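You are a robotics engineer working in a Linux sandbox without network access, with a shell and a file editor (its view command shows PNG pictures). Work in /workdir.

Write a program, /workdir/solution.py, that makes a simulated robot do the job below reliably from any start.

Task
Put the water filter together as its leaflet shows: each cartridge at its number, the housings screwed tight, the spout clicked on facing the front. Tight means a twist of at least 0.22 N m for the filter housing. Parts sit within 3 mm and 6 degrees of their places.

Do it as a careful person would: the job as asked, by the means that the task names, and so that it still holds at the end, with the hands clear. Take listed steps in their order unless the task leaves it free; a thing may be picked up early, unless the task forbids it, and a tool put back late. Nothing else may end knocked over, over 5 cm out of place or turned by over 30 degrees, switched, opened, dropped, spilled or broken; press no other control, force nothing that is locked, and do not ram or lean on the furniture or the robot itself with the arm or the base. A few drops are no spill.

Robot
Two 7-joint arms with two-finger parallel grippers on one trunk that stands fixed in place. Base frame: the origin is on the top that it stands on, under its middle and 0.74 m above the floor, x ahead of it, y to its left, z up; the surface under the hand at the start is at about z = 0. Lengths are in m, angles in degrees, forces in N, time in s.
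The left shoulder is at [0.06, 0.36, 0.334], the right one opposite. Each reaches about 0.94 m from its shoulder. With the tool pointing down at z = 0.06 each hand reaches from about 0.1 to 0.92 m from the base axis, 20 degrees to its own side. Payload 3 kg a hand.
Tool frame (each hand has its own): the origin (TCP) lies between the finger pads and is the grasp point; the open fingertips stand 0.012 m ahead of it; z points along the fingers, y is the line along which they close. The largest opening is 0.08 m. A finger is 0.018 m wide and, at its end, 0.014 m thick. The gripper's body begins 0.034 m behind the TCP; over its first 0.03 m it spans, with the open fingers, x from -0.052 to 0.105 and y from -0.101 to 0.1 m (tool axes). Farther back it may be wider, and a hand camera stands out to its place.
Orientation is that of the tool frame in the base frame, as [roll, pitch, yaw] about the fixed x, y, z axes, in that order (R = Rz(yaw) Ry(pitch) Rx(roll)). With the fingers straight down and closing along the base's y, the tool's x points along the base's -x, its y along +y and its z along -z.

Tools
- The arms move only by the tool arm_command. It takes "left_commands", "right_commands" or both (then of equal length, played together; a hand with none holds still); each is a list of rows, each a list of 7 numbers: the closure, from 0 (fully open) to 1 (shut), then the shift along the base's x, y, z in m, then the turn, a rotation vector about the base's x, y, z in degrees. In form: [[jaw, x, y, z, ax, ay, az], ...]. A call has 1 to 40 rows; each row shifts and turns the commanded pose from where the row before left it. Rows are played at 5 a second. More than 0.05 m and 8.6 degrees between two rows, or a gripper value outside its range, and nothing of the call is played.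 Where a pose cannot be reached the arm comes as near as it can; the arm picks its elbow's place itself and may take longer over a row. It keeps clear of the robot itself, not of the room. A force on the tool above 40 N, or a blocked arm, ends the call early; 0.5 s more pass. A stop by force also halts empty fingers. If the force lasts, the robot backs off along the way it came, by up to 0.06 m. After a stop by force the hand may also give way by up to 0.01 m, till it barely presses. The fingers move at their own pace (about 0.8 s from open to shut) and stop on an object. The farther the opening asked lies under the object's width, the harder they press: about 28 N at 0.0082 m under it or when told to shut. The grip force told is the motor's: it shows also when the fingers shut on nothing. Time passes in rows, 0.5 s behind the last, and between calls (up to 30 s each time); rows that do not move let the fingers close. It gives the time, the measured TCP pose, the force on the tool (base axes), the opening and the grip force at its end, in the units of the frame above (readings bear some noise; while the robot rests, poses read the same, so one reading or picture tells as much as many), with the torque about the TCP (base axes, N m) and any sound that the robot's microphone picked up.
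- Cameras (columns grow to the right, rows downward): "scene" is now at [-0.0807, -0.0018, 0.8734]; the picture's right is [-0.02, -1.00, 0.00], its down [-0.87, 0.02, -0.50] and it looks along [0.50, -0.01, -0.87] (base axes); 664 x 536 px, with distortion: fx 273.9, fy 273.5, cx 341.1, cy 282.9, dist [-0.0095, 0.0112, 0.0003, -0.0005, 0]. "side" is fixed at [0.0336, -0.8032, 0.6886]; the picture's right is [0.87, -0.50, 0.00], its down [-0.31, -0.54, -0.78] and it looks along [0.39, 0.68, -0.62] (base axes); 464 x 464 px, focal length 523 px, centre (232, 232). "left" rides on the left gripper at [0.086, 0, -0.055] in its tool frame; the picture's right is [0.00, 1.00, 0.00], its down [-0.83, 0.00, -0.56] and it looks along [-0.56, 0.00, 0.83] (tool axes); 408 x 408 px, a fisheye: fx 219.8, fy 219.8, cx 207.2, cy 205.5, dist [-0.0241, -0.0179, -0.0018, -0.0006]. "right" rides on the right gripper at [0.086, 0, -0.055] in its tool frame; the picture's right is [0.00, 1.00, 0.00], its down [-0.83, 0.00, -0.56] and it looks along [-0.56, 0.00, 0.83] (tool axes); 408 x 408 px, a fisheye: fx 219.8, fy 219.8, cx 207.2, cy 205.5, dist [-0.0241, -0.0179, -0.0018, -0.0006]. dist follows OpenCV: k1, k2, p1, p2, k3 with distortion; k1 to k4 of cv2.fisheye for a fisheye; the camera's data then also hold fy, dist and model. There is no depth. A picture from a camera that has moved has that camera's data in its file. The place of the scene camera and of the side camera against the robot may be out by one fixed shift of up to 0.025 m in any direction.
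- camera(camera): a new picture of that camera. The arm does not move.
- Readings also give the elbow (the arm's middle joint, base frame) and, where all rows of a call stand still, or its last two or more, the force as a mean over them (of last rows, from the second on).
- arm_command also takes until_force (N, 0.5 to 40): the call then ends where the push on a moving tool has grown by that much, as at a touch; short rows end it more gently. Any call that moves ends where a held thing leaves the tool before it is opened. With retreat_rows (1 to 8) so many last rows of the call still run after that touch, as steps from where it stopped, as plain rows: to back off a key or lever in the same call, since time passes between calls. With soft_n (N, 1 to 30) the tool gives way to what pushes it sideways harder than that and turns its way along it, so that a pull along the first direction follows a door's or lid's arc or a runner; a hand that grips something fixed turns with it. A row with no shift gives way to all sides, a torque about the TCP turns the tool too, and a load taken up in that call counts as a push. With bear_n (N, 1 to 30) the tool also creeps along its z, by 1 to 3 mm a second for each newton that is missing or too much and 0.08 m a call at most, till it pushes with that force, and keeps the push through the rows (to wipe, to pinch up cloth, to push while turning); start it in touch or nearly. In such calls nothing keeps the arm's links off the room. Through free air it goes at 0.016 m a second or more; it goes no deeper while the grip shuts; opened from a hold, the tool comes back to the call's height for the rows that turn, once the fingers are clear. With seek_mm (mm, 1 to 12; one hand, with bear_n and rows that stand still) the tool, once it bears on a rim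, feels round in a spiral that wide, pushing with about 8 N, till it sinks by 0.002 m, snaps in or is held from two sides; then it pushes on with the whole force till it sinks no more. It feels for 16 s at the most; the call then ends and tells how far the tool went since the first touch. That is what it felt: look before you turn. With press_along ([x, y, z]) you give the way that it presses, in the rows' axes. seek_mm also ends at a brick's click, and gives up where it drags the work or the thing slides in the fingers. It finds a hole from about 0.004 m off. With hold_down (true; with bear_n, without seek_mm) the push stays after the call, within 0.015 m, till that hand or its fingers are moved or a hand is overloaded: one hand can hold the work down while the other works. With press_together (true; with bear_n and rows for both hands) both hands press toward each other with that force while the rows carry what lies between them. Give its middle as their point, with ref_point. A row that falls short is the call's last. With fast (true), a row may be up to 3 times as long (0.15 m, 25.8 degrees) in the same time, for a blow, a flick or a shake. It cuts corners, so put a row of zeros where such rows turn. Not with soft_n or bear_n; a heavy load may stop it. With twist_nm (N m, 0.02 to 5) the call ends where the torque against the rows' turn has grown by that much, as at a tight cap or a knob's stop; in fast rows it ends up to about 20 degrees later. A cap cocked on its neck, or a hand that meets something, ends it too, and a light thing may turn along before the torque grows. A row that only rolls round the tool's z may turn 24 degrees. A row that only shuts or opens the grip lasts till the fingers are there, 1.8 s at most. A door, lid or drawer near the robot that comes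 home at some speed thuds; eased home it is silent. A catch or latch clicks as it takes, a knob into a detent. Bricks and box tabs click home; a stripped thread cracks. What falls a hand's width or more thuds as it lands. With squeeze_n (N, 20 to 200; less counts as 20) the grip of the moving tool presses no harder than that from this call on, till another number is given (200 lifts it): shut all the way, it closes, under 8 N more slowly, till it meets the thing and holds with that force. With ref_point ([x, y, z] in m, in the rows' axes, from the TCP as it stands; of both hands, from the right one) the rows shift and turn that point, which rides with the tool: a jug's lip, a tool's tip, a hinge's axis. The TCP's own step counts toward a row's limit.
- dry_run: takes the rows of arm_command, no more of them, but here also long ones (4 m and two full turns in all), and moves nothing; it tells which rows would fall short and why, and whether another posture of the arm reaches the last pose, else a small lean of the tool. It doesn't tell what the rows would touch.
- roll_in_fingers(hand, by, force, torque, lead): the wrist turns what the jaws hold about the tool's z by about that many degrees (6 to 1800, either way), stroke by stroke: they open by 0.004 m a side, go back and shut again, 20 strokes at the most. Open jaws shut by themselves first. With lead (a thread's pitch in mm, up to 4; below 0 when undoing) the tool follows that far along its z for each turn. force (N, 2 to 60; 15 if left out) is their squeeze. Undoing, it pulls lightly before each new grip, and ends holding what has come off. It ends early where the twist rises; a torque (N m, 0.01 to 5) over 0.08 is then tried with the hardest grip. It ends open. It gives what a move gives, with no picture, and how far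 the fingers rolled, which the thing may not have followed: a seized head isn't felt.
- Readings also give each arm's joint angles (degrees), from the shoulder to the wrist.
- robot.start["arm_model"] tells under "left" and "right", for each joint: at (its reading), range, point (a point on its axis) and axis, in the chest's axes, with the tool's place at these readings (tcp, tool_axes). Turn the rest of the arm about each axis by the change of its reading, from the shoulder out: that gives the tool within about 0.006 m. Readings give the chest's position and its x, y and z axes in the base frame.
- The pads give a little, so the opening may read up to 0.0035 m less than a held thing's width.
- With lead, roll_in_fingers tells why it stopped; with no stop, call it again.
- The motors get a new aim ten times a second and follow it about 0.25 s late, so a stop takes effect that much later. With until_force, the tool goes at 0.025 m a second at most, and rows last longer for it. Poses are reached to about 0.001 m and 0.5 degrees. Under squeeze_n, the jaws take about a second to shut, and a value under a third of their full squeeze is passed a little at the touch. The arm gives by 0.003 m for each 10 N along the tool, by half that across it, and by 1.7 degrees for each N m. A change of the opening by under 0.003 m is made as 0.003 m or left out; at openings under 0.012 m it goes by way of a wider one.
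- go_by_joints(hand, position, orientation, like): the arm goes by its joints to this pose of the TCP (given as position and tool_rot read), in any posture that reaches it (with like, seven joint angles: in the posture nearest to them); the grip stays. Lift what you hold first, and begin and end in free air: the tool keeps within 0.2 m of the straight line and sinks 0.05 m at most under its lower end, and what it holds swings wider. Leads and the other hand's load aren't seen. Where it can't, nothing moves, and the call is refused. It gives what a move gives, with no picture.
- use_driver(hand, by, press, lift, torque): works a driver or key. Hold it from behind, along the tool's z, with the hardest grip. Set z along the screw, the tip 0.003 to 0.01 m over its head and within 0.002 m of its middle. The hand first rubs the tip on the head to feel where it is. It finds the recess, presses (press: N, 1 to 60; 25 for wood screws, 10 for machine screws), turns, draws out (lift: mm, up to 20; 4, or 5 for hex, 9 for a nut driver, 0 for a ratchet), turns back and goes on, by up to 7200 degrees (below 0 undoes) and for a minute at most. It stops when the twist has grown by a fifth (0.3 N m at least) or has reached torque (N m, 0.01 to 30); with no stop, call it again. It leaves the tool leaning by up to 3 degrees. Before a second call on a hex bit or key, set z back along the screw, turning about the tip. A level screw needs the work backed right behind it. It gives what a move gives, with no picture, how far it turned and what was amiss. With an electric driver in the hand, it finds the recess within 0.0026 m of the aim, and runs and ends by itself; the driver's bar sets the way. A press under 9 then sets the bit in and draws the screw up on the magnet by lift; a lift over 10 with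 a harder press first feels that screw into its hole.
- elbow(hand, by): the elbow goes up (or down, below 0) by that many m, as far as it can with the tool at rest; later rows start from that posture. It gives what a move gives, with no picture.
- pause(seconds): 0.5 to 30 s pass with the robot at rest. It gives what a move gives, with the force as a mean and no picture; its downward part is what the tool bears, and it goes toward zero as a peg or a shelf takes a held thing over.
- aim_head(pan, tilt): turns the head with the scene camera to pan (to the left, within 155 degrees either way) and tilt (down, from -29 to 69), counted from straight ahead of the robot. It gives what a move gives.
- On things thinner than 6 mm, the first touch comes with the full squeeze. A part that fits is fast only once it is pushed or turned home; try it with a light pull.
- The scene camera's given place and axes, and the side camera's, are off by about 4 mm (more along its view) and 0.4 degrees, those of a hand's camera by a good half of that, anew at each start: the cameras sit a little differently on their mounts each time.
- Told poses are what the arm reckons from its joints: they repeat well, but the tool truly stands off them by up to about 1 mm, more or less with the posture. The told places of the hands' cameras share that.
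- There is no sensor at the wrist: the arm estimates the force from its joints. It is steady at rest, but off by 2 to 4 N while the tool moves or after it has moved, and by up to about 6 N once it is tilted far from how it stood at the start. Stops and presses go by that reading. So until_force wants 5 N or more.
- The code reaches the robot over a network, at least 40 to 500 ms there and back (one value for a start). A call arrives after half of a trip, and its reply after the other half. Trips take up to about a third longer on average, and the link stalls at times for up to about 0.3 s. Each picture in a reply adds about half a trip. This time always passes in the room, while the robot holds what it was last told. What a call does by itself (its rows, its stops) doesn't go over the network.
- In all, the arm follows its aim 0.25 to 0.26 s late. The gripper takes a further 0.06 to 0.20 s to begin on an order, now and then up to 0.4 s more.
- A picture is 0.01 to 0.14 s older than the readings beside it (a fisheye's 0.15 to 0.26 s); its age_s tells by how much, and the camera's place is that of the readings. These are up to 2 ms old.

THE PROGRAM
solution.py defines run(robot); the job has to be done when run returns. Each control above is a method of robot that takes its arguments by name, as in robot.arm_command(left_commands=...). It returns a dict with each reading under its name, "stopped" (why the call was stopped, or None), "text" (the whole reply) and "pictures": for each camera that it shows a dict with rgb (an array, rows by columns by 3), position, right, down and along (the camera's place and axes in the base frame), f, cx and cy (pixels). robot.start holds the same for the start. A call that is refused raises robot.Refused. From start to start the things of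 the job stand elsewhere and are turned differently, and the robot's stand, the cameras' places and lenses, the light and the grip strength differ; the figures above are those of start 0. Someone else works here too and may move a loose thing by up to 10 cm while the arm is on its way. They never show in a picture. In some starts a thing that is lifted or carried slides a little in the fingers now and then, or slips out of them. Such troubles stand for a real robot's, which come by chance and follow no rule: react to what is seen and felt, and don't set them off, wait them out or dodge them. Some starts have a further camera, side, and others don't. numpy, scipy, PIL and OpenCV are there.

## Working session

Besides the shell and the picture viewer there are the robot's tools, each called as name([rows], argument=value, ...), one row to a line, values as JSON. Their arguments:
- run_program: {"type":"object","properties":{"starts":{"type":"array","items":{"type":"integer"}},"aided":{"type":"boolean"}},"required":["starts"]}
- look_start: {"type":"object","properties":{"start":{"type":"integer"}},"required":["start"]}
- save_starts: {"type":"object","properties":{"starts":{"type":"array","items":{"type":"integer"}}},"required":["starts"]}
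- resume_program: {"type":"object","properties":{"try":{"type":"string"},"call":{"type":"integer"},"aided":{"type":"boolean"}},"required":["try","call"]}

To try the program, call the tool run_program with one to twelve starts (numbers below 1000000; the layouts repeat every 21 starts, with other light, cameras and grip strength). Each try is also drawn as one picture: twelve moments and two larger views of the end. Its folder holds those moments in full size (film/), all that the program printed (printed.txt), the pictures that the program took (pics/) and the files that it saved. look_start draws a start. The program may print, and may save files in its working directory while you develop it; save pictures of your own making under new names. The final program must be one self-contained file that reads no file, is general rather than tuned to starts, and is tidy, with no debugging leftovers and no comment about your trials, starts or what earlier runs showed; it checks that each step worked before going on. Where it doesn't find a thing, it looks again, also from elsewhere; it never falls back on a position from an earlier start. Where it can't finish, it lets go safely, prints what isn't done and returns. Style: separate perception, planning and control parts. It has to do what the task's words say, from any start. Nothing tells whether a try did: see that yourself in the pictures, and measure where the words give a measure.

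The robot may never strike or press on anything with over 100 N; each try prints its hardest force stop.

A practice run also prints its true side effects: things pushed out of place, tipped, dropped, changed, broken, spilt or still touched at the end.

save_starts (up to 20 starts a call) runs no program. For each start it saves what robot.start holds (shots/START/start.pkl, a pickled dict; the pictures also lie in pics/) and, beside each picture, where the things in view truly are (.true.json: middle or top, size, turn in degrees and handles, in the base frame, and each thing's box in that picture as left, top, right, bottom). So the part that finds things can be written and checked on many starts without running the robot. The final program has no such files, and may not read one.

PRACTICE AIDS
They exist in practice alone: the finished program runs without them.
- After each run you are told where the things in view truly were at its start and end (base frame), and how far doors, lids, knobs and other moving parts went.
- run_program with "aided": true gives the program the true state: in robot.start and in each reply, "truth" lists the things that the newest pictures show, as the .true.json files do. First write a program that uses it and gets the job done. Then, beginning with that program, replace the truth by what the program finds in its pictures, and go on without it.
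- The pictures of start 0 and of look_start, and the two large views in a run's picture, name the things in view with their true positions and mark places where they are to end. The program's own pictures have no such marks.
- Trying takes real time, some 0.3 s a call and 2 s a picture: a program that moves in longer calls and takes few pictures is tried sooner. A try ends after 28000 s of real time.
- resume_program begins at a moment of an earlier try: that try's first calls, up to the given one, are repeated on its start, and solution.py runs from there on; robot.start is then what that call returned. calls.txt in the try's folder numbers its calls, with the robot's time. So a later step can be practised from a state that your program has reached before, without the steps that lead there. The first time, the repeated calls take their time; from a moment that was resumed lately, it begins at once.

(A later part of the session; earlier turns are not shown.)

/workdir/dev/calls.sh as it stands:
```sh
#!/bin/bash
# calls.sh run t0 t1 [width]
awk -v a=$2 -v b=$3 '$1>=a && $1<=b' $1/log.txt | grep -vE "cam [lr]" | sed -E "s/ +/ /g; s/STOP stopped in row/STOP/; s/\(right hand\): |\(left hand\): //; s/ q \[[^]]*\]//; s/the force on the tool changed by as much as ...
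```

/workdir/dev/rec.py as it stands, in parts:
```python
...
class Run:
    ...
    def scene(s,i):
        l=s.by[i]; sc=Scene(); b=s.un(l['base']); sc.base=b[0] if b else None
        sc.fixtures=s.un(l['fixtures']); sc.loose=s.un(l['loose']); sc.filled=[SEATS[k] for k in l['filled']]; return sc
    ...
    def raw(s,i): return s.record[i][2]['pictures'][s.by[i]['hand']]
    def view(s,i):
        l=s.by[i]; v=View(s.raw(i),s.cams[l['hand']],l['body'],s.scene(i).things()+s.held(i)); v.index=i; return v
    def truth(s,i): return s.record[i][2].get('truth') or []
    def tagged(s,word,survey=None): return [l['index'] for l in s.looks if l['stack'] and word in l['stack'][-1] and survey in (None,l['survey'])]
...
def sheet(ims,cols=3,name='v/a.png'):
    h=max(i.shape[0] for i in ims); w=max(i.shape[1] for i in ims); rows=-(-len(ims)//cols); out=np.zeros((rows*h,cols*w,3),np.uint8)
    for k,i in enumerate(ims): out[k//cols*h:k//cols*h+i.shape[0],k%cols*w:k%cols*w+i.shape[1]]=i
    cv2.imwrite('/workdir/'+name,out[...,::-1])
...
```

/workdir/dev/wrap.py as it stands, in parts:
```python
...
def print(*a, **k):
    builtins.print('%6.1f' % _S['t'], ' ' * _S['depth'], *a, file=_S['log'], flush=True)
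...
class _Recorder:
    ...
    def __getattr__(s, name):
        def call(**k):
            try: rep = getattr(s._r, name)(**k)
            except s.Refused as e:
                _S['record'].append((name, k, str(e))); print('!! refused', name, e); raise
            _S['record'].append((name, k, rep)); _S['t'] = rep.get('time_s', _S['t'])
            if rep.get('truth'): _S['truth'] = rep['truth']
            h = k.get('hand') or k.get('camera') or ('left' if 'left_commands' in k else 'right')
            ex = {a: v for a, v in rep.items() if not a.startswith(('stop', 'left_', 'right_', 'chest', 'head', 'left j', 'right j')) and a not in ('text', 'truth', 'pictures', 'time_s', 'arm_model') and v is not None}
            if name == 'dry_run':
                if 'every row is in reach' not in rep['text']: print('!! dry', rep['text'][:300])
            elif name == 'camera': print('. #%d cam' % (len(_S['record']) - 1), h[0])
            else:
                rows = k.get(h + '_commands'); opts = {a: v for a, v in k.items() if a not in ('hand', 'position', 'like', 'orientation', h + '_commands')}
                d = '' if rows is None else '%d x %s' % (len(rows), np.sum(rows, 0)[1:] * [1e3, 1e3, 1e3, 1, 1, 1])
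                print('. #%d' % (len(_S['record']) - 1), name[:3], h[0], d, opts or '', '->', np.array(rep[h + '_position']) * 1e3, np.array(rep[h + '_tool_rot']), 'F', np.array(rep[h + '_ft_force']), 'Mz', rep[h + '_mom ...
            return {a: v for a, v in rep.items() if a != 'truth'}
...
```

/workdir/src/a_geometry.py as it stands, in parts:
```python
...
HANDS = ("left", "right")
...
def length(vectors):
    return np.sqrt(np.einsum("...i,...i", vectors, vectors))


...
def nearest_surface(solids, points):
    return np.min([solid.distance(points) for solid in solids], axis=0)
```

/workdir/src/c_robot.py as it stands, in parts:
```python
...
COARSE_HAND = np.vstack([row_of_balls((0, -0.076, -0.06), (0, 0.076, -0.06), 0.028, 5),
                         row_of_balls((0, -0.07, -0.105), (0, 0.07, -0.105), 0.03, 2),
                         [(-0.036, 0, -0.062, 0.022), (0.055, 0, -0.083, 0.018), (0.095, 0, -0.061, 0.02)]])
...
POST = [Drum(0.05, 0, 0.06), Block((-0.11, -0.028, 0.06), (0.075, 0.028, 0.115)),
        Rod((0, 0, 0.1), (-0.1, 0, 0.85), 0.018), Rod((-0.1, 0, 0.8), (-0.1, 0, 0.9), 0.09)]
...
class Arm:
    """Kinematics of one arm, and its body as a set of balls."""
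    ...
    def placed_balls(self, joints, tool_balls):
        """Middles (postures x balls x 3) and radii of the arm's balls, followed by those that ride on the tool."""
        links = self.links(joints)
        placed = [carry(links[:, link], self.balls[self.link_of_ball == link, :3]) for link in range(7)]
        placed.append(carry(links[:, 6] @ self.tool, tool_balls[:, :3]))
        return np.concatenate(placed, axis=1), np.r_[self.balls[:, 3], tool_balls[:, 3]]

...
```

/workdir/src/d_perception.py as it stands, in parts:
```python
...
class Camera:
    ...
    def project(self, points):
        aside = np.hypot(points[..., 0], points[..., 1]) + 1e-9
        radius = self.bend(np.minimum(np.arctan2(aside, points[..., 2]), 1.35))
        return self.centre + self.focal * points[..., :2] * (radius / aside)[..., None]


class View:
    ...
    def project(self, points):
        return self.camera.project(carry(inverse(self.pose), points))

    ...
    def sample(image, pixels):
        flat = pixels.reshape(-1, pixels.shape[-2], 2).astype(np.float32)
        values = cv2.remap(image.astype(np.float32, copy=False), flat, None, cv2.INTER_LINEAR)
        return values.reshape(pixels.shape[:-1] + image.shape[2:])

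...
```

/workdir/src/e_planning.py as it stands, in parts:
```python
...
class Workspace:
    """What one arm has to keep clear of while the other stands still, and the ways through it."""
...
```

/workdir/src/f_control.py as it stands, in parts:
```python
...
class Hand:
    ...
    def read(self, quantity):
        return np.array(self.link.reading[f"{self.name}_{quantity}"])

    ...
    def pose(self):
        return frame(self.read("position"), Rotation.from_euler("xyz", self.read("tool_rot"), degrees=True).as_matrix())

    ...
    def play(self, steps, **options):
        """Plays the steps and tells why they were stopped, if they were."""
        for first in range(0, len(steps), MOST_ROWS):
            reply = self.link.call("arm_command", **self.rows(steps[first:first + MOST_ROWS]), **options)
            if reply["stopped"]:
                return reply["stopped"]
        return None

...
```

View /workdir/v/a.png

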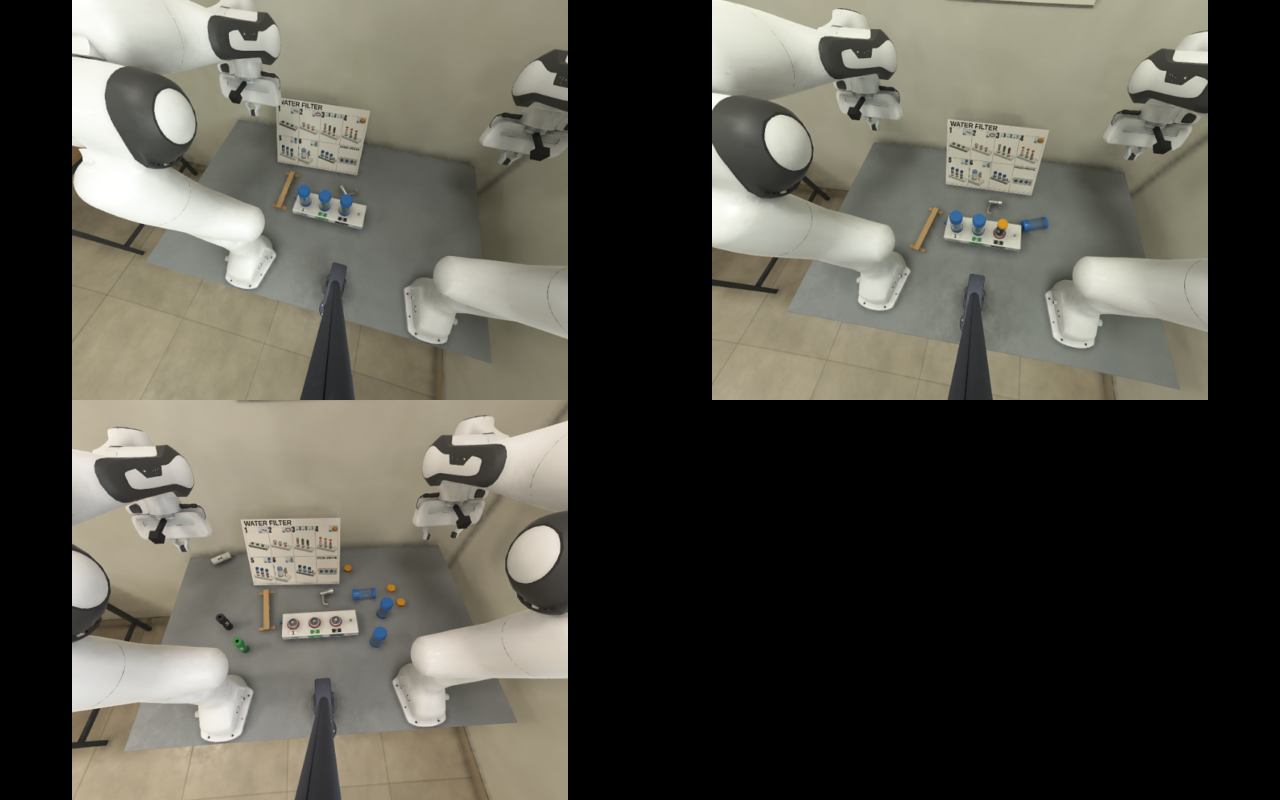

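```bash
cd /workdir && awk '$1>=560 && $1<=610' runs/026_start4/log.txt | grep -vE "cam [lr]" | sed -E 's/ +/ /g' | cut -c1-210 | head -50; awk '$1>=500 && $1<=545' runs/026_start5/log.txt | grep -vE "cam [lr]" | sed -E 's/ +/ /g' | cut -c1-230 | tail -14
```

```text
 562.0 . #370 arm r 9 x [ 0. 0. -16. 0. 0. 0.] {'until_force': 9} -> [320.3 -30.4 139.9] [-179.8 0.6 -76. ] F [-1.7 -2.5 4.1] Mz -0.28 gap 38.8 42.9 
 562.8 . #371 arm r 1 x [ 0. 0. -0.9 0. 0. 0. ] {'until_force': 9} -> [320.3 -30.4 139.9] [-179.7 0.6 -76. ] F [-1.7 -2.5 4.1] Mz -0.28 gap 38.8 42.8 
 564.5 . #372 arm r 5 x [ 0. 0. -9.9 0. 0. 0. ] {'until_force': 23} -> [320.1 -30.2 139.5] [-179.6 0.7 -76. ] F [-1.4 -1.3 -1.8] Mz -0.21 gap 38.8 42.1 STOP stopped in row 5 (right hand): the force on the tool 
 565.8 . #373 arm r 1 x [0. 0. 0. 0. 0. 0.] -> [320.1 -30.8 139.4] [-179.6 0.7 -76. ] F [-1.6 -1.7 -3.1] Mz -0.22 gap 56.8 0.1 
 567.0 . #374 arm r 3 x [-0.3 -0.9 70. 0. 0. 0. ] -> [319.6 -31.4 209.8] [-179.6 0.7 -76.1] F [-0.9 -1.3 -3. ] Mz -0.18 gap 56.8 0.0 
 567.0 > secure cap 2
 567.9 . #375 go_ r -> [319.5 -28.4 192.9] [-179.8 -0.2 -75.1] F [-0.9 -0.7 -3.2] Mz -0.21 gap 56.8 0.1 
 569.4 . #377 arm r 1 x [0. 0. 0. 0. 0. 0.] -> [319.5 -28.5 192.9] [-179.8 -0.2 -75.1] F [-0.9 -0.7 -3.3] Mz -0.2 gap 0.0 31.5 
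 571.1 . #378 arm r 6 x [ -0.2 -0.1 -29.9 0.1 0.2 0.1] {'until_force': 9} -> [319.5 -28.4 162.6] [179.7 -0.1 -74.7] F [-0.9 -0.5 -1.9] Mz -0.18 gap 0.0 31.3 
 573.3 . #379 arm r 9 x [ 0. 0. -17. 0. 0. 0.] {'until_force': 7} -> [319.7 -28.4 151.2] [179.7 -0.1 -74.7] F [-1. -0.2 -0.8] Mz 0.03 gap 0.0 31.3 STOP stopped in row 8 (right hand): the force on the tool chang
 574.5 . #380 arm r 3 x [ 0.3 0.2 70. 0. 0. 0. ] -> [319.5 -28.8 221.2] [179.7 -0.1 -74.7] F [-1.1 0.4 -3.5] Mz -0.28 gap 0.0 31.3 
 574.5 = gauge 0.2 (0.1s)
 574.5 > complete cap 3
 574.5 = next_pick <left [ 227.2 -320.2 14.5] tilt 0 yaw -135 cost 371 q [ 54. 41. 28. 89. -22. 56. -47.]> (5.2s)
 574.5 > pick_up <left [ 227.2 -320.2 14.5] tilt 0 yaw -135 cost 371 q [ 54. 41. 28. 89. -22. 56. -47.]>
 581.8 . #381 arm l 1 x [0. 0. 0. 0. 0. 0.] -> [460. 419.9 359.5] [ 179.8 -21.9 -179.9] F [-0.2 0.8 -0.2] Mz -0.04 gap 57.4 0.1 
 583.8 . #382 go_ r -> [ 460. -420.8 360.3] [180. -21.7 179.9] F [-1.1 -1.9 -3. ] Mz -0.05 gap 0.0 32.0 
 586.1 . #383 go_ l -> [533.2 47.1 271.5] [178.7 -15.8 111.5] F [-0.9 -0.3 0.6] Mz -0.05 gap 57.4 0.0 
 586.1 !! refused go_by_joints it found no way there; nothing moved
 588.0 . #385 go_ l -> [ 424.9 -162.7 215.1] [-179.8 -9.3 77.2] F [0.7 0.1 0.7] Mz 0.03 gap 57.4 0.1 
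 588.0 !! refused go_by_joints it found no way there; nothing moved
 589.2 . #387 go_ l -> [ 335.5 -250.4 188. ] [-179.2 -5.3 60.7] F [ 1.2 -0.4 1. ] Mz 0.07 gap 57.4 0.1 
 589.2 !! refused go_by_joints it found no way there; nothing moved
 589.2 cap 3: go_by_joints was refused: it found no way there; nothing moved
 589.2 > recover 
 589.2 = next_pick <left [ 227.2 -320.2 14.5] tilt -0 yaw 150 cost 327 q [ 56. 40. 25. 89. -20. 55. -123.]> (5.8s)
 589.2 > pick_up <left [ 227.2 -320.2 14.5] tilt -0 yaw 150 cost 327 q [ 56. 40. 25. 89. -20. 55. -123.]>
 589.2 !! refused go_by_joints it found no way there; nothing moved
 596.9 . #390 go_ l -> [ 283. -288.2 176.4] [-178. -2. 15.1] F [ 0.1 0.3 -0.3] Mz 0.04 gap 57.4 0.1 
 596.9 !! refused go_by_joints it found no way there; nothing moved
 596.9 !! refused go_by_joints it found no way there; nothing moved
 596.9 cap 3: go_by_joints was refused: it found no way there; nothing moved
 596.9 > recover 
 596.9 = next_pick <left [ 227.2 -320.2 14.5] tilt 0 yaw -30 cost 357 q [ 53. 41. 29. 89. -22. 56. 59.]> (5.8s)
 596.9 > pick_up <left [ 227.2 -320.2 14.5] tilt 0 yaw -30 cost 357 q [ 53. 41. 29. 89. -22. 56. 59.]>
 605.9 . #393 go_ l -> [322. -76.6 201.7] [166.7 -11.4 128.3] F [ 0.7 -1. 0.9] Mz 0.09 gap 57.4 0.0 
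 605.9 !! refused go_by_joints it found no way there; nothing moved
 607.2 . #395 go_ l -> [ 281.5 -207.7 178.5] [169.1 -3.1 136.4] F [-0.3 -0.5 0.2] Mz 0.14 gap 57.4 0.0 
 607.2 !! refused go_by_joints it found no way there; nothing moved
 607.2 !! refused go_by_joints it found no way there; nothing moved
 607.2 cap 3: go_by_joints was refused: it found no way there; nothing moved
 607.2 > recover 
 607.2 > survey 
 609.1 . #398 go_ l -> [512.1 109.8 280. ] [167. -13.2 160.4] F [-0.9 -1. 0. ] Mz -0.2 gap 57.4 0.0 
 531.0 = track_base base at [320.1 -42.5 30. ] lean 0.0 yaw -0.1 | err [0.1 0.5 0. ] true tilt 0 yaw 0.0 (0.0s)
 532.8 . #341 arm l 4 x [ 0.7 0.4 -15.7 -0.1 0.1 -0. ] -> [ 319.5 -113.7 154.8] [-179.8 15.7 89.7] F [ 0. -2.2 -2.2] Mz 0.28 gap 38.6 40.4 
 533.7 . #342 arm l 1 x [ 0.5 -0.3 -0.2 -0.1 0.1 -0. ] -> [ 320.6 -114.8 154.8] [-179.3 15.7 89.9] F [-0.1 -1.3 -3. ] Mz 0.27 gap 38.6 41.2 
 534.5 . #343 arm l 1 x [-0.4 0.6 -0.2 -0.1 -0.3 -0.1] -> [ 320.5 -113.4 154.8] [-179.8 16.2 89.7] F [ 0.4 -1.4 -3. ] Mz 0.25 gap 38.6 41.2 
 535.4 . #344 arm l 1 x [-0.3 -0.5 -0.2 0.3 0.1 -0. ] -> [ 320.1 -114.4 154.4] [-179.2 15.7 89.9] F [ 0.7 -1.5 -3. ] Mz 0.26 gap 38.6 41.0 
 535.4 > lower cap 3
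 538.0 . #345 arm l 8 x [ 0. 0. -15.9 0. 0. 0. ] {'until_force': 9} -> [ 320. -114.8 141.9] [-179.4 15.7 89.8] F [ 0.2 -2.4 -0.8] Mz 0.07 gap 38.6 41.1 STOP stopped in row 8 (left hand): the force on the tool changed by as much as
 539.0 . #346 arm l 2 x [ 0. 0. -2.4 0. 0. 0. ] {'until_force': 9} -> [ 320.1 -114.6 141.9] [-179.3 15.9 89.8] F [-1.3 -4. 3.1] Mz 0.08 gap 38.6 41.3 
 541.0 . #347 arm l 6 x [ 0. 0. -11.4 0. 0. 0. ] {'until_force': 23} -> [ 320.8 -115.7 140. ] [-179.6 16.3 89.9] F [-4.8 0.4 25.1] Mz 0.21 gap 38.8 41.2 
 542.9 . #348 arm l 1 x [0. 0. 0. 0. 0. 0.] -> [ 320.8 -115.5 139.9] [-179.6 16.3 90. ] F [-0.9 -1.5 -1.6] Mz 0.2 gap 57.8 0.1 
 544.2 . #349 arm l 3 x [ 0.5 20.5 70. 0. 0. 0. ] -> [319.5 -93.7 197.7] [-179.6 15.9 89.9] F [-0.1 -3.2 -3.5] Mz 0.03 gap 57.8 0.1 
 544.2 cap 3: the left hand fell short
 544.2 > recover 
 544.2 > secure cap 3
```

```bash
cd /workdir && cat > dev/q1.py <<'E'
exec(open('/workdir/dev/rec.py').read())
R=Run('runs/026_start5'); print(R.record[349][2]['text'][:900]); print(R.record[348][2]['left_joint angles'],R.record[349][2]['left_joint angles'])
start=R.record[0][2]; arms={h:Arm(h,start) for h in HANDS}
print(arms['left'].low,arms['left'].high)
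def parts(hand,q,qo):
    W=Workspace(hand,arms,{hand:q,HANDS[hand=='left']:qo},[])
    m,r=W.arm.placed_balls(q,COARSE_HAND); m=m[0]
    d=length(m[10:,None]-W.other_middles)-W.other_radii-r[10:,None]; i,j=np.unravel_index(d.argmin(),d.shape)
    return 'ped %.3f post %.3f other %.3f (%d,%d)'%((nearest_surface(W.pedestals,m[10:])-r[10:]).min(),(nearest_surface(POST,m[10:])-r[10:]).min(),d.min(),i+10,j)
for k in (348,349): print(parts('left',np.array(R.record[k][2]['left_joint angles']),np.array(R.record[k][2]['right_joint angles'])))
for run in ('026_start3','026_start4'):
    R=Run('runs/'+run); last=None; seen=set()
    for k,(n,a,rep) in enumerate(R.record):
        if isinstance(rep,dict) and 'left_joint angles' in rep: last=rep
        if n=='go_by_joints':
            h=a['hand']; o=HANDS[h=='left']; s=parts(h,np.array(a['like']),np.array(last[o+'_joint angles']))
            v=[float(x) for x in s.split()[1:6:2]]
            if (isinstance(rep,str) or v[0]<0.07 or v[2]<0.13) and s not in seen: print(run,k,h[0],'REFUSED' if isinstance(rep,str) else 'ok     ',np.round(a['position'],2),s); seen.add(s)
E
python dev/q1.py | cut -c1-900 | head -70
```

```text
time_s: 544.2
left_position: [0.3195, -0.0937, 0.1977]
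left_tool_rot: [-179.6, 15.9, 89.9]
left_ft_force: [-0.1, -3.2, -3.5]
left_moment: [0.17, -0.06, 0.03]
left_finger_gap: 0.0578
left_grip_force: 0.1
left_joint angles: [27.3, 4.0, 32.5, 141.1, 16.2, 22.9, -44.9]
left_elbow: [0.121, 0.279, 0.644]
right_position: [0.4596, -0.4199, 0.36]
right_tool_rot: [180.0, -22.0, 180.0]
right_ft_force: [-0.9, -2.0, -0.1]
right_moment: [0.38, 0.09, -0.25]
right_finger_gap: 0.0
right_grip_force: 31.8
right_joint angles: [-2.4, -12.2, -4.4, 125.4, -3.4, 88.7, -5.8]
right_elbow: [0.0731, -0.367, 0.6602]
left joints allow a turn about the tool's z of: [220.0, -160.0]
chest position: [-0.0001, -0.0, 0.334]
chest axes: [[1.0, 0.0, 0.0], [0.0, 1.0, 0.0], [0.0, 0.0, 1.0]]
head pan, tilt: [-0.7, 61.7]
[32.4, 15.6, 27.6, 138.3, 7.0, 14.1, -38.4] [27.3, 4.0, 32.5, 141.1, 16.2, 22.9, -44.9]
[-164.  -99. -164.    6. -164.  -33. -209.] [164.  99. 164. 174. 164. 179. 119.]
ped 0.235 post 0.175 other 0.204 (34,6)
ped 0.256 post 0.194 other 0.202 (29,6)
026_start3 65 r ok      [0.34 0.21 0.18] ped 0.201 post 0.225 other 0.125 (25,29)
026_start3 119 r ok      [0.28 0.21 0.18] ped 0.120 post 0.188 other 0.102 (35,2)
026_start3 273 l ok      [ 0.17 -0.11  0.17] ped 0.131 post 0.116 other 0.093 (34,6)
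026_start3 311 l REFUSED [ 0.06 -0.18  0.17] ped 0.111 post 0.040 other 0.039 (28,6)
026_start3 312 l ok      [ 0.19 -0.09  0.19] ped 0.206 post 0.119 other 0.120 (34,6)
026_start3 314 l ok      [ 0.13 -0.14  0.18] ped 0.147 post 0.079 other 0.078 (28,6)
026_start3 316 l REFUSED [ 0.03 -0.18  0.17] ped 0.114 post 0.027 other 0.044 (28,6)
026_start3 317 l ok      [ 0.08 -0.17  0.17] ped 0.117 post 0.052 other 0.048 (28,6)
026_start3 319 l REFUSED [ 0.06 -0.18  0.17] ped 0.115 post 0.040 other 0.042 (28,6)
026_start3 320 l REFUSED [ 0.06 -0.18  0.17] ped 0.111 post 0.047 other 0.039 (28,6)
026_start3 321 l ok      [ 0.07 -0.17  0.17] ped 0.113 post 0.050 other 0.043 (28,6)
026_start3 323 l REFUSED [ 0.06 -0.18  0.17] ped 0.112 post 0.048 other 0.041 (28,6)
026_start3 338 l REFUSED [ 0.06 -0.18  0.17] ped 0.113 post 0.045 other 0.042 (28,6)
026_start3 341 l ok      [ 0.18 -0.16  0.17] ped 0.143 post 0.127 other 0.077 (34,6)
026_start3 395 r ok      [0.27 0.11 0.26] ped 0.216 post 0.135 other 0.124 (35,0)
026_start3 408 r ok      [0.26 0.12 0.22] ped 0.174 post 0.142 other 0.120 (34,0)
026_start3 535 r REFUSED [ 0.48 -0.31  0.23] ped 0.170 post 0.256 other 0.527 (34,29)
026_start4 115 r ok      [0.33 0.2  0.18] ped 0.162 post 0.200 other 0.121 (23,0)
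026_start4 275 l ok      [ 0.41 -0.    0.22] ped 0.299 post 0.217 other 0.103 (25,33)
026_start4 384 l REFUSED [ 0.23 -0.32  0.16] ped 0.068 post 0.146 other 0.043 (34,6)
026_start4 385 l ok      [ 0.43 -0.16  0.22] ped 0.276 post 0.208 other 0.086 (25,33)
026_start4 387 l ok      [ 0.34 -0.25  0.19] ped 0.172 post 0.179 other 0.097 (25,33)
026_start4 389 l REFUSED [ 0.23 -0.32  0.16] ped 0.057 post 0.140 other 0.045 (33,3)
026_start4 390 l ok      [ 0.28 -0.29  0.18] ped 0.125 post 0.161 other 0.104 (25,38)
026_start4 392 l REFUSED [ 0.26 -0.31  0.17] ped 0.096 post 0.151 other 0.080 (24,6)
026_start4 394 l REFUSED [ 0.23 -0.32  0.16] ped 0.057 post 0.148 other 0.042 (38,3)
026_start4 395 l ok      [ 0.28 -0.21  0.18] ped 0.103 post 0.158 other 0.085 (34,6)
026_start4 397 l REFUSED [ 0.25 -0.27  0.17] ped 0.068 post 0.151 other 0.060 (29,3)
026_start4 412 l REFUSED [ 0.23 -0.32  0.16] ped 0.070 post 0.131 other 0.044 (34,6)
026_start4 413 l ok      [ 0.43 -0.16  0.22] ped 0.279 post 0.199 other 0.085 (25,23)
026_start4 415 l ok      [ 0.34 -0.25  0.19] ped 0.173 post 0.166 other 0.096 (25,33)
026_start4 417 l REFUSED [ 0.23 -0.32  0.16] ped 0.057 post 0.144 other 0.046 (33,3)
026_start4 418 l ok      [ 0.28 -0.29  0.18] ped 0.126 post 0.157 other 0.104 (25,38)
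026_start4 420 l REFUSED [ 0.26 -0.3   0.17] ped 0.098 post 0.152 other 0.081 (24,6)
026_start4 422 l REFUSED [ 0.23 -0.32  0.16] ped 0.057 post 0.133 other 0.044 (38,3)
026_start4 423 l ok      [ 0.29 -0.21  0.19] ped 0.112 post 0.151 other 0.090 (34,6)
026_start4 425 l REFUSED [ 0.26 -0.27  0.17] ped 0.075 post 0.140 other 0.066 (29,3)
026_start4 440 l REFUSED [ 0.23 -0.32  0.16] ped 0.069 post 0.147 other 0.044 (34,6)
026_start4 441 l ok      [ 0.42 -0.16  0.22] ped 0.276 post 0.208 other 0.085 (25,33)
026_start4 443 l ok      [ 0.34 -0.25  0.19] ped 0.172 post 0.180 other 0.097 (25,38)
026_start4 445 l REFUSED [ 0.23 -0.32  0.16] ped 0.057 post 0.140 other 0.044 (33,3)
026_start4 446 l ok      [ 0.28 -0.29  0.18] ped 0.125 post 0.162 other 0.105 (25,38)
026_start4 448 l REFUSED [ 0.26 -0.3   0.17] ped 0.097 post 0.152 other 0.081 (24,6)
026_start4 450 l REFUSED [ 0.23 -0.32  0.16] ped 0.057 post 0.148 other 0.043 (38,3)
026_start4 451 l ok      [ 0.28 -0.21  0.18] ped 0.104 post 0.158 other 0.087 (34,6)
```

```bash
cd /workdir && awk '$1>=544 && $1<=556' runs/026_start5/log.txt | sed -E 's/ +/ /g' | cut -c1-200 | head -8; cat > dev/q2.py <<'E'
exec(open('/workdir/dev/rec.py').read())
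R=Run('runs/026_start5')
for k in range(349,353):
    rep=R.record[k][2]
    if isinstance(rep,dict) and 'left_position' in rep: print(k,R.record[k][0],rep['time_s'],rep['left_position'],rep['left_joint angles'])
import collections,re
C=collections.Counter()
for p in glob.glob('runs/026_start*'):
    R=Run(p); prev=None
    for k,(n,a,rep) in enumerate(R.record):
        if not isinstance(rep,dict): continue
        if n=='arm_command' and not rep['stopped'] and 'bear_n' not in a:
            h='left' if 'left_commands' in a else 'right'; d=np.sum(a[h+'_commands'],0)[1:4]
            e=np.array(rep[h+'_position'])-np.array(prev[h+'_position'])-d
            if length(e)>0.004: print(p[-6:],k,h,len(a[h+'_commands']),(d*1e3).round(),'err',(e*1e3).round(1),rep[h+'_joint angles'])
        if 'left_position' in rep: prev=rep
        for l in rep.get('text','').split('\n'):
            if not re.match(r'(left_|right_|time_s|chest|head|left joints|right joints)',l): C[re.sub(r'[-0-9.]+','#',l)[:150]]+=1
for l,c in C.most_common(30): print(c,l)
E
python dev/q2.py | cut -c1-200
```

```text
 544.2 . #349 arm l 3 x [ 0.5 20.5 70. 0. 0. 0. ] -> [319.5 -93.7 197.7] [-179.6 15.9 89.9] F [-0.1 -3.2 -3.5] Mz 0.03 gap 57.8 0.1 
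 544.2 cap 3: the left hand fell short
 544.2 > recover 
 544.2 > secure cap 3
 545.7 . #350 go_ l -> [ 320.7 -117. 193.1] [-179.8 -0.1 75. ] F [-0.1 -2.7 -2.2] Mz 0.01 gap 57.8 0.0 
 547.3 . #352 arm l 1 x [0. 0. 0. 0. 0. 0.] -> [ 320.6 -116.9 193.2] [-179.8 0. 75.1] F [ 0. -2.7 -2.1] Mz 0.01 gap 0.0 31.7 
 549.4 . #353 arm l 7 x [ -0.7 -0.4 -30.2 -0.1 -0.2 -0.1] {'until_force': 9} -> [ 319.8 -118.1 162.7] [179.7 -0.1 75. ] F [-0.4 -1.8 -2. ] Mz 0.02 gap 0.0 31.7 
 551.8 . #354 arm l 9 x [ 0. 0. -17. 0. 0. 0.] {'until_force': 7} -> [ 319.6 -118.4 151.5] [179.7 -0.1 75. ] F [ 0. -2.4 -1.1] Mz 0.12 gap 0.0 31.4 STOP stopped in row 9 (left hand): the force on the 
349 arm_command 544.2 [0.3195, -0.0937, 0.1977] [27.3, 4.0, 32.5, 141.1, 16.2, 22.9, -44.9]
350 go_by_joints 545.7 [0.3207, -0.117, 0.1931] [32.3, 11.8, 29.3, 127.5, -8.4, 42.6, -37.8]
352 arm_command 547.3 [0.3206, -0.1169, 0.1932] [32.3, 11.8, 29.3, 127.6, -8.3, 42.5, -37.8]
start3 103 right 3 [ 0.  0. -6.] err [0.4 2.9 3.9] [33.6, 16.2, 23.7, 148.1, -22.1, 17.5, -27.8]
start3 106 right 5 [ -1.   0. 104.] err [-2.6  0.1 -3.7] [27.6, -1.0, 34.0, 149.8, 0.2, 30.8, -43.9]
start3 441 right 3 [ 0. -0. 70.] err [-2.   3.6 -8.5] [17.5, 5.8, 47.7, 136.6, -4.1, 36.3, -130.9]
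start1 306 right 6 [  0.   0. -10.] err [0.  1.2 9.9] [41.7, 30.5, 25.1, 109.7, -17.2, 42.7, -44.4]
start1 308 right 3 [ 1. -1. 70.] err [ -0.6  -1.1 -10.6] [39.6, 24.4, 27.8, 109.3, -13.6, 48.9, -46.6]
start1 363 right 5 [ 0.  0. -9.] err [0.6 0.1 4.1] [18.9, 20.9, 20.4, 130.0, 50.7, 65.4, 34.0]
start1 365 right 6 [ 88. -55.  70.] err [ 0.1 -1.  -5.7] [12.6, 18.2, 15.2, 120.9, 41.9, 79.7, 37.5]
start2 343 right 3 [-1.  1. 70.] err [ 2.6 -0.8 -5.7] [34.1, 6.0, 32.0, 132.2, -5.0, 43.3, -49.4]
start4 92 left 6 [ -1.   1. -33.] err [ 0.8 -0.3 10.4] [6.5, 19.8, 10.3, 152.4, -20.3, 8.3, 36.3]
start4 94 left 3 [-1.  1. -8.] err [ 0.7 -0.6  8.3] [6.4, 19.8, 10.4, 152.5, -20.2, 8.0, 36.1]
start4 96 left 3 [-1.  1. -8.] err [ 0.8 -0.7  8.3] [7.0, 19.8, 9.9, 152.4, -20.4, 8.0, 36.3]
start4 105 left 6 [  0.   0. -33.] err [ 0.8  0.3 10.6] [-3.4, 20.0, 17.1, 153.4, -34.2, 9.0, -163.4]
start4 107 left 3 [-1.  0. -9.] err [ 0.9 -0.   8.6] [-3.5, 20.0, 17.2, 153.3, -34.6, 9.1, -163.0]
start4 109 left 3 [-1.  1. -8.] err [ 1.  -0.6  8.4] [-3.7, 20.1, 17.4, 153.2, -34.9, 9.0, -162.7]
start4 158 left 6 [ -1.  -0. -34.] err [ 1.2 -0.6 10.3] [11.7, 20.4, 5.7, 151.1, -11.1, 7.7, -107.0]
start4 160 left 3 [-2.  1. -8.] err [ 1.8 -0.8  8.2] [11.9, 20.4, 5.5, 150.8, -11.6, 8.2, -106.6]
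start4 162 left 3 [-2.  1. -8.] err [ 2.1 -0.8  8.1] [10.3, 20.5, 6.9, 150.7, -11.5, 8.3, -107.2]
start5 284 right 6 [  0.   0. -12.] err [1.5 0.7 8.1] [34.5, 19.2, 16.9, 123.4, 20.1, 59.3, 38.1]
start5 286 right 4 [40.  0. 70.] err [-1.7 -1.5 -8.3] [32.3, 16.4, 15.7, 116.4, 18.3, 69.7, 38.6]
start5 347 left 6 [  0.   0. -11.] err [ 0.7 -1.1  9.5] [32.5, 15.6, 27.5, 138.3, 7.0, 14.1, -38.4]
start5 349 left 3 [ 1. 20. 70.] err [ -1.8   1.3 -12.2] [27.3, 4.0, 32.5, 141.1, 16.2, 22.9, -44.9]
start5 387 right 17 [ 0.  0. -2.] err [-4.7 -1.2  0. ] [64.7, 10.7, -5.7, 138.4, 1.8, 30.9, 62.5]
start5 481 right 3 [-0.  1. 70.] err [ 1.6 -3.1 -8.5] [26.6, -10.1, 26.7, 151.4, 8.2, 38.0, -12.6]
start5 486 right 3 [ 0. -0. 70.] err [0.8 0.8 8.1] [27.0, -14.5, 26.0, 149.2, 8.7, 44.3, -13.7]
645 stops so far: #, the hardest at # N
613 taken
201 every row is in reach
73 stopped in row # (left hand): the force on the tool changed by as much as was asked; the commanded pose now lies on the row's line, as far along as th
59 stopped in row # (right hand): the force on the tool changed by as much as was asked; the commanded pose now lies on the row's line, as far along as t
19 stopped in row # (right hand): the torque grew by the amount asked; the commanded pose is now the measured one
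11 stopped in row # (left hand): the torque grew by the amount asked; the commanded pose is now the measured one
7 stopped in row # (left hand): the force on the tool passed its limit at # N (the readings are from after the stop); the commanded pose is now the meas
5 heard: thud
4 stopped in row # (right hand): the force on the tool passed its limit at # N (the readings are from after the stop); the commanded pose is now the mea
1 heard: snap
1 stopped (left hand): the held thing left the tool; the commanded pose is now the measured one
1 stopped in row # (right hand): the held thing left the tool; the commanded pose is now the measured one
1 the right tool went since the first touch: [#, #, #]
1 stopped in row # (left hand): the held thing left the tool; the commanded pose is now the measured one
1 stopped (right hand): the held thing left the tool; the commanded pose is now the measured one
```

```bash
cd /workdir && dev/calls.sh runs/026_start4 70 100 170 | head -14; echo; dev/calls.sh runs/026_start4 160 185 190; echo;  dev/calls.sh runs/026_start4 280 300 190; grep -A12 "= find_parts" runs/026_start4/log.txt | grep -E "ring|rest" | head -12 | cut -c1-150
```

```text
 70.5 . #29 arm l 10 x [1.8 -0. -109.5 0.1 -0.4 -0.] -> [433.9 168.1 71.7] [179.8 0.1 135.] F [0.1 0.3 0.2] Mz -0.07 gap 13.6 0.0 
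 70.5 = track ring at [449. 184.8 20.5] lean 0.0 | err [0. -0.2 -0.5] tt 0 (0.2s)
 72.7 . #31 arm l 6 x [-1.5 0.1 -34.2 -0.1 0.2 -0.] -> [432.4 168. 37.] [179.8 0.2 134.9] F [-1.6 0.3 0.1] Mz 0.02 gap 13.6 0.1 
 75.4 . #32 arm l 13 x [0. 0. -12. 0] {until_force: 5} -> [432.5 168.4 30.3] [179.8 0.1 135.] F [-0.9 0.9 1.3] Mz -0.02 gap 13.6 0.0 STOP 11 force
 76.2 . #33 arm l 1 x [-0.1 -0.2 0.6 -0.1 0.2 -0.] -> [432.5 168.5 30.3] [179.8 0.1 135.] F [-0.6 0.7 1.3] Mz -0.03 gap 13.6 0.1 
 77.1 . #34 arm l 1 x [-0.1 -0.3 0.6 -0.1 0.2 -0.] -> [431.9 167.3 32.] [-179.8 -0.2 135.] F [0. 0.5 0.6] Mz 0.05 gap 13.6 0.0 
 77.9 . #35 arm l 1 x [0.4 0.7 -0.7 0. -0.2 -0.] -> [432.8 168.7 30.8] [179.9 0.1 135.] F [-0.8 0.3 -0.2] Mz 0.01 gap 13.6 0.1 
 79.7 . #36 arm l 1 x [0] {squeeze_n: 20} -> [432.7 168.6 30.7] [179.9 0.1 135.] F [-0.7 0.3 -0.2] Mz 0.0 gap 4.8 22.6 
 82.3 . #37 arm l 10 x [-0. -0. 150] -> [432.4 168.4 181.2] [179.9 0.1 135.] F [-0.9 -0.2 -0.7] Mz -0.04 gap 0.0 0.2 STOP 10 the held thing left the tool
 82.3 ring 1: the left hand was stopped: stopped in row 10 the held thing left the tool
 82.3 > recover 
 82.3 > survey 
 84.4 . #38 go_ l -> [460.5 420. 360.3] [179.9 -21.9 180.] F [0.3 0.3 -0.1] Mz -0.22 gap 0.0 0.1 
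 86.0 . #39 go_ r -> [360.1 -419.9 369.6] [-179.8 -4.9 155.1] F [0.5 -0.7 -1.8] Mz -0.19 gap 80.0 0.0 

 160.3 . #82 arm l 5 x [0. 0. -6. -0.2 -0. -24.2] {until_force: 14} -> [320.7 62.3 63.1] [-179.9 -0.4 143.5] F [0.4 0.4 -0.1] Mz -0.05 gap 45.0 0.0 
 161.8 . #83 arm l 5 x [0. 0. -6. 0.2 -0.1 24.1] {until_force: 14} -> [321.2 62.4 56.7] [179.9 0. 167.6] F [0.1 -0.5 1.] Mz -0.05 gap 45.0 0.1 
 163.4 . #84 arm l 5 x [-0. -0.2 105.3 0] -> [319.8 62.5 161.8] [179.9 0. 167.7] F [-0.9 0.7 -0.3] Mz -0.02 gap 45.0 0.1 
 163.4 = track_base base at [319.8 -42.7 30.] lean 0.0 yaw 0.1 | err [-0.2 0.3 0.] tt 0 yaw 0.0 (0.1s)
 163.4 = inspect off [-0.2 -0.3 -0.4] ring at [319.5 62.1 40.1] lean 2.4 | err [0.5 0.1 -0.9] tt 0 (0.2s)
 163.4 > complete ring 2
 163.4 = next_pick <left [434.4 210.8 12.5] tilt -0 yaw 0 cost 259> (3.3s)
 163.4 > pick_up <left [434.4 210.8 12.5] tilt -0 yaw 0 cost 259>
 169.2 . #86 arm l 1 x [0] -> [319.9 62.6 161.9] [179.9 0. 167.7] F [-0.2 0.8 0.2] Mz -0.07 gap 14.0 0.0 
 171.3 . #87 go_ l -> [434.4 210.5 162.5] [-179.9 0.1 180.] F [0.6 -0.6 0.8] Mz -0.08 gap 14.0 0.0 
 171.3 = track ring at [435.1 234.5 2.5] lean 0.0 | err [0.1 -0.5 -0.5] tt 0 (0.1s)
 175.0 . #90 arm l 10 x [0.7 0.5 -110. 0.1 0.1 0.] -> [435.8 210.2 52.2] [-180. 0. 180.] F [0.3 -0.3 -0.8] Mz 0.08 gap 14.0 0.0 
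 175.0 = track ring at [435.2 234.5 2.5] lean 0.0 | err [0.2 -0.5 -0.5] tt 0 (0.2s)
 177.1 . #92 arm l 6 x [-0.6 0.8 -32.7 0. -0. -0.] -> [436. 210.7 29.9] [-179.4 0.1 -180.] F [-6. 0.9 29.7] Mz 0.03 gap 14.0 0.1 
 178.1 . #93 arm l 3 x [-0.7 0.2 -8.3 0.5 0.1 0.] -> [435.8 210.3 30.] [-179. 0.1 179.9] F [0.6 0. 4.3] Mz 0.01 gap 14.0 0.7 STOP 3 the force on the tool passed its limit at 45 N (the readin
 179.4 . #94 arm l 3 x [-0.5 0.5 -8.4 0.8 0.1 0.1] -> [436. 210.2 29.9] [-179.1 0.3 179.9] F [-4.9 2.1 29.2] Mz 0.06 gap 14.0 0.1 
 180.4 . #95 arm l 3 x [-0.7 0.6 -8.3 0.7 0.2 0.1] -> [435.8 209.8 30.] [-179.3 0.1 179.8] F [0. -2.2 4.6] Mz 0.01 gap 14.2 0.1 STOP 3 the force on the tool passed its limit at 50 N (the rea
 181.6 . #96 arm l 3 x [-0.5 0.9 -8.4 0.6 0.1 0.2] -> [436.1 210. 29.9] [-179.3 0.3 179.8] F [-5.7 -0.7 29.9] Mz 0.06 gap 14.0 0.1 
 182.9 . #97 arm l 13 x [0. 0. -12. 0] {until_force: 5} -> [436. 210.6 30.] [-179.6 0.3 179.9] F [0. -1.1 5.3] Mz 0.02 gap 14.0 0.0 STOP 4 force
 182.9 ring 2: the fingers did not get down beside the ring
 182.9 > recover 
 184.8 . #98 arm l 6 x [-0.7 0.9 132. 0] -> [434. 212.1 161.7] [179.9 0.3 179.9] F [0.2 -0.7 0.6] Mz -0.02 gap 14.0 0.0 
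 184.8 = next_pick <left [423.4 214.1 12.5] tilt 0 yaw 150 cost 302> (3.1s)
 184.8 > pick_up <left [423.4 214.1 12.5] tilt 0 yaw 150 cost 302>

 281.2 . #164 arm l 6 x [-0.8 1.1 132.1 0] -> [450.1 219.2 161.6] [179.9 0.1 44.8] F [0.7 0.7 0.] Mz -0.06 gap 14.0 0.1 
 281.2 = next_pick <left [413.7 222.6 12.5] tilt 0 yaw -60 cost 343> (2.5s)
 281.2 > pick_up <left [413.7 222.6 12.5] tilt 0 yaw -60 cost 343>
 286.1 . #165 go_ l -> [414. 222.7 162.8] [179.9 0.2 120.3] F [0.5 -0.4 -0.2] Mz 0.02 gap 14.0 0.1 
 286.1 = track ring at [432.1 236. 2.5] lean 0.0 | err [0.1 -1. -0.5] tt 0 (0.1s)
 289.0 . #168 arm l 10 x [-2.2 1.5 -110.3 0.1 0.2 -0.3] -> [411.8 224. 52.9] [-179.8 -0.3 119.6] F [0.8 0.1 0.4] Mz 0.11 gap 14.0 0.1 
 289.0 = track ring at [432.6 235.3 2.5] lean 0.0 | err [0.6 -1.7 -0.5] tt 0 (0.1s)
 291.3 . #170 arm l 6 x [0.4 -0.4 -33.4 -0.2 -0.3 0.4] -> [412.6 223.8 29.9] [-179.4 0.6 120.] F [-1.1 0. 5.1] Mz -0.1 gap 14.2 0.3 STOP 6 the force on the tool passed its limit at 49 N (the
 291.3 ring 3: the left hand was stopped: stopped in row 6 the force on the tool passed its limit at 49 N (the readings are from after the stop)
 291.3 > recover 
 293.1 . #171 arm l 6 x [0.5 1.9 132.1 0] -> [412.8 226.2 161.4] [-179.7 0.5 120.] F [0.6 1. 0.] Mz 0.05 gap 14.0 0.0 
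 293.1 = next_pick <left [432.6 258.8 12.5] tilt 0 yaw -180 cost 365> (2.7s)
 293.1 > pick_up <left [432.6 258.8 12.5] tilt 0 yaw -180 cost 365>
 299.5 . #172 go_ l -> [432.9 259.1 162.7] [179.9 0. -0.2] F [-0.2 -0.4 -0.2] Mz 0.1 gap 14.0 0.1 
 299.5 = track ring at [430.6 237. 2.5] lean 0.0 | err [-0.4 -0. -0.5] tt 0 (0.1s)
          rest at [376.4 195.6   9. ] lean 0.0 yaw -8.1 | err [-0.6  0.6  0. ] true tilt 0 yaw -8.0
          ring at [376.9 195.5  20.5] lean 0.0 | err [-0.1  0.5 -0.5] true tilt 0
          ring at [305.5 205.6  20.5] lean 0.0 | err [-0.5  0.6 -0.5] true tilt 0
          ring at [448.3 185.3  20.5] lean 0.0 | err [-0.7  0.3 -0.5] true tilt 0
          rest at [376.4 194.    9. ] lean 0.0 yaw -8.4 | err [-0.6 -1.   0. ] true tilt 0 yaw -8.0
          ring at [377.  194.9  20.5] lean 0.0 | err [-0.  -0.1 -0.5] true tilt 0
          ring at [305.7 204.8  20.5] lean 0.0 | err [-0.3 -0.2 -0.5] true tilt 0
          ring at [434.4 234.3   2.5] lean 0.0 | err [-0.6 -0.7 -0.5] true tilt 0
          rest at [363.6 202.    9. ] lean 0.0 yaw -6.9 | err [-0.4 -0.   0. ] true tilt 0 yaw -8.0
          rest at [362.4 198.4   9. ] lean 0.0 yaw -7.7 | err [-1.6 -3.6 -0. ] true tilt 0 yaw -8.0
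          rest at [362.8 199.    9. ] lean 0.0 yaw -7.6 | err [-1.2 -3.  -0. ] true tilt 0 yaw -8.0
```

```bash
cd /workdir && cat > dev/q3.py <<'E'
exec(open('/workdir/dev/rec.py').read())
ims=[]
for run,sv in (('026_start6',5),('026_start2',4),('026_start1',5)):
    R=Run('runs/'+run); idx=[i for i in R.tagged('survey') if R.by[i]['survey'] in (sv,sv+1,sv+2,sv+3)]
    b=R.scene(idx[-1]).base.pose[:3,3]; print(run,b,[ (x['name'],x['centre'],x['yaw'],x['tilt']) for i in idx for x in R.truth(i) if 'sediment' in x['name']][:1])
    xs=np.arange(1.0,-0.25,-0.003); ys=np.arange(0.95,-0.95,-0.003)
    P=np.stack(np.meshgrid(xs,ys,[0.0],indexing='ij'),-1)[:,:,0]
    acc=[]
    for i in idx:
        v=R.view(i); px=v.project(P); im=v.sample(R.raw(i)['rgb'],px); ok=v.sample(v.open,px)>0.9
        acc.append(np.where(ok[...,None],im,np.nan))
    im=np.nan_to_num(np.nanmedian(acc,0)).astype(np.uint8).copy()
    for dx in (0.4,0.45,0.5,-0.4): r=int((1.0-b[0]-dx)/0.003); im[r,::4]=(255,0,0)
    for dy in (0.6,0.7,-0.7,-0.8): c=int((0.95-b[1]-dy)/0.003); im[::4,np.clip(c,0,632)]=(255,0,0)
    ims.append(im)
sheet(ims,2)
E
OPENBLAS_NUM_THREADS=1 python dev/q3.py 2>&1 | grep -v Warn | tail -5
```

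```text
  im=np.nan_to_num(np.nanmedian(acc,0)).astype(np.uint8).copy()
026_start6 [ 0.319  0.022 -0.   ] [('sediment cartridge', [0.741, 0.499, 0.017], -151.0, 90)]
026_start2 [0.27  0.022 0.   ] [('sediment cartridge', [0.269, 0.112, 0.086], 18.0, 0)]
026_start1 [0.319 0.122 0.   ] [('sediment cartridge', [0.321, 0.212, 0.086], -31.0, 0)]
```

View /workdir/v/a.png

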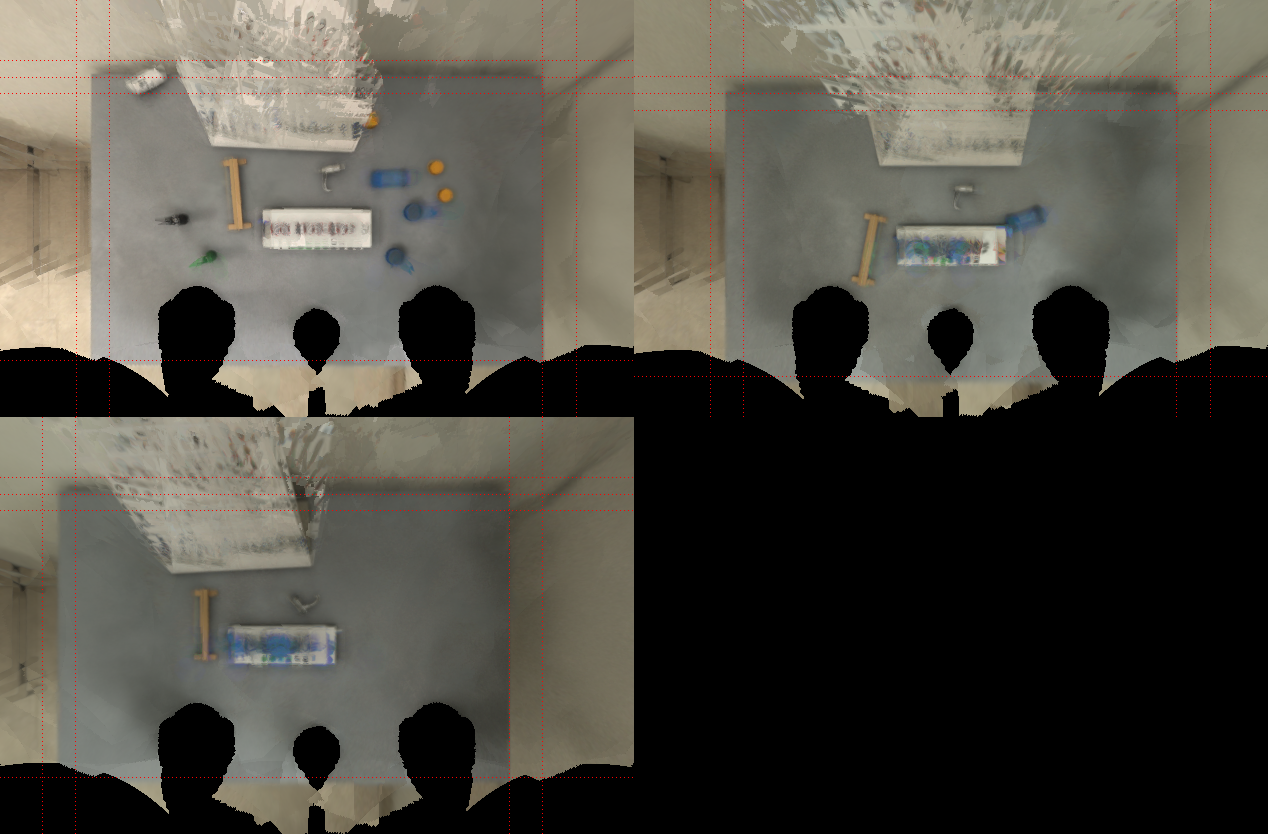

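```bash
cd /workdir && cat > dev/q4.py <<'E'
exec(open('/workdir/dev/rec.py').read())
ims=[]
for run,sv in (('026_start6',5),('026_start2',4),('026_start1',5)):
    R=Run('runs/'+run); idx=[i for i in R.tagged('survey') if R.by[i]['survey'] in (sv,sv+1,sv+2,sv+3)]
    b=R.scene(idx[-1]).base.pose[:3,3]
    xs=np.arange(1.3,0.5,-0.004); ys=np.arange(-0.4,-1.4,-0.004)
    tot=0; cnt=0
    for i in idx:
        v=R.view(i); g=np.log(R.raw(i)['rgb'].astype(np.float32).mean(-1)+3); d=np.clip(cv2.GaussianBlur(g,(0,0),4)-cv2.GaussianBlur(g,(0,0),1),-0.05,0.05)
        ok=cv2.erode(v.open.astype(np.uint8),np.ones((11,11)))
        for z in np.arange(0.03,0.3,0.02):
            px=v.project(np.stack(np.meshgrid(xs,ys,[z],indexing='ij'),-1)[:,:,0]); o=v.sample(ok,px); tot=tot+v.sample(d,px)*o; cnt=cnt+o
    m=tot/(cnt+20); i,j=np.unravel_index(m.argmax(),m.shape); print(run,b,xs[i]-b[0],ys[j]-b[1],xs[i],ys[j],m.max())
    ims.append(np.dstack([np.clip(m/m.max()*255,0,255).astype(np.uint8)]*3))
sheet(ims,3)
E
OPENBLAS_NUM_THREADS=1 python dev/q4.py 2>&1 | tail -5
```

```text
026_start6 [ 0.319  0.022 -0.   ] 0.45709360476504907 -0.8459141583015796 0.7759999999999996 -0.8240000000000004 0.02730624
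026_start2 [0.27  0.022 0.   ] 0.4664804086431731 -0.8536825462966297 0.7359999999999995 -0.8320000000000004 0.033985727
026_start1 [0.319 0.122 0.   ] 0.46124951421124094 -0.850115378991712 0.7799999999999996 -0.7280000000000003 0.033746723
```

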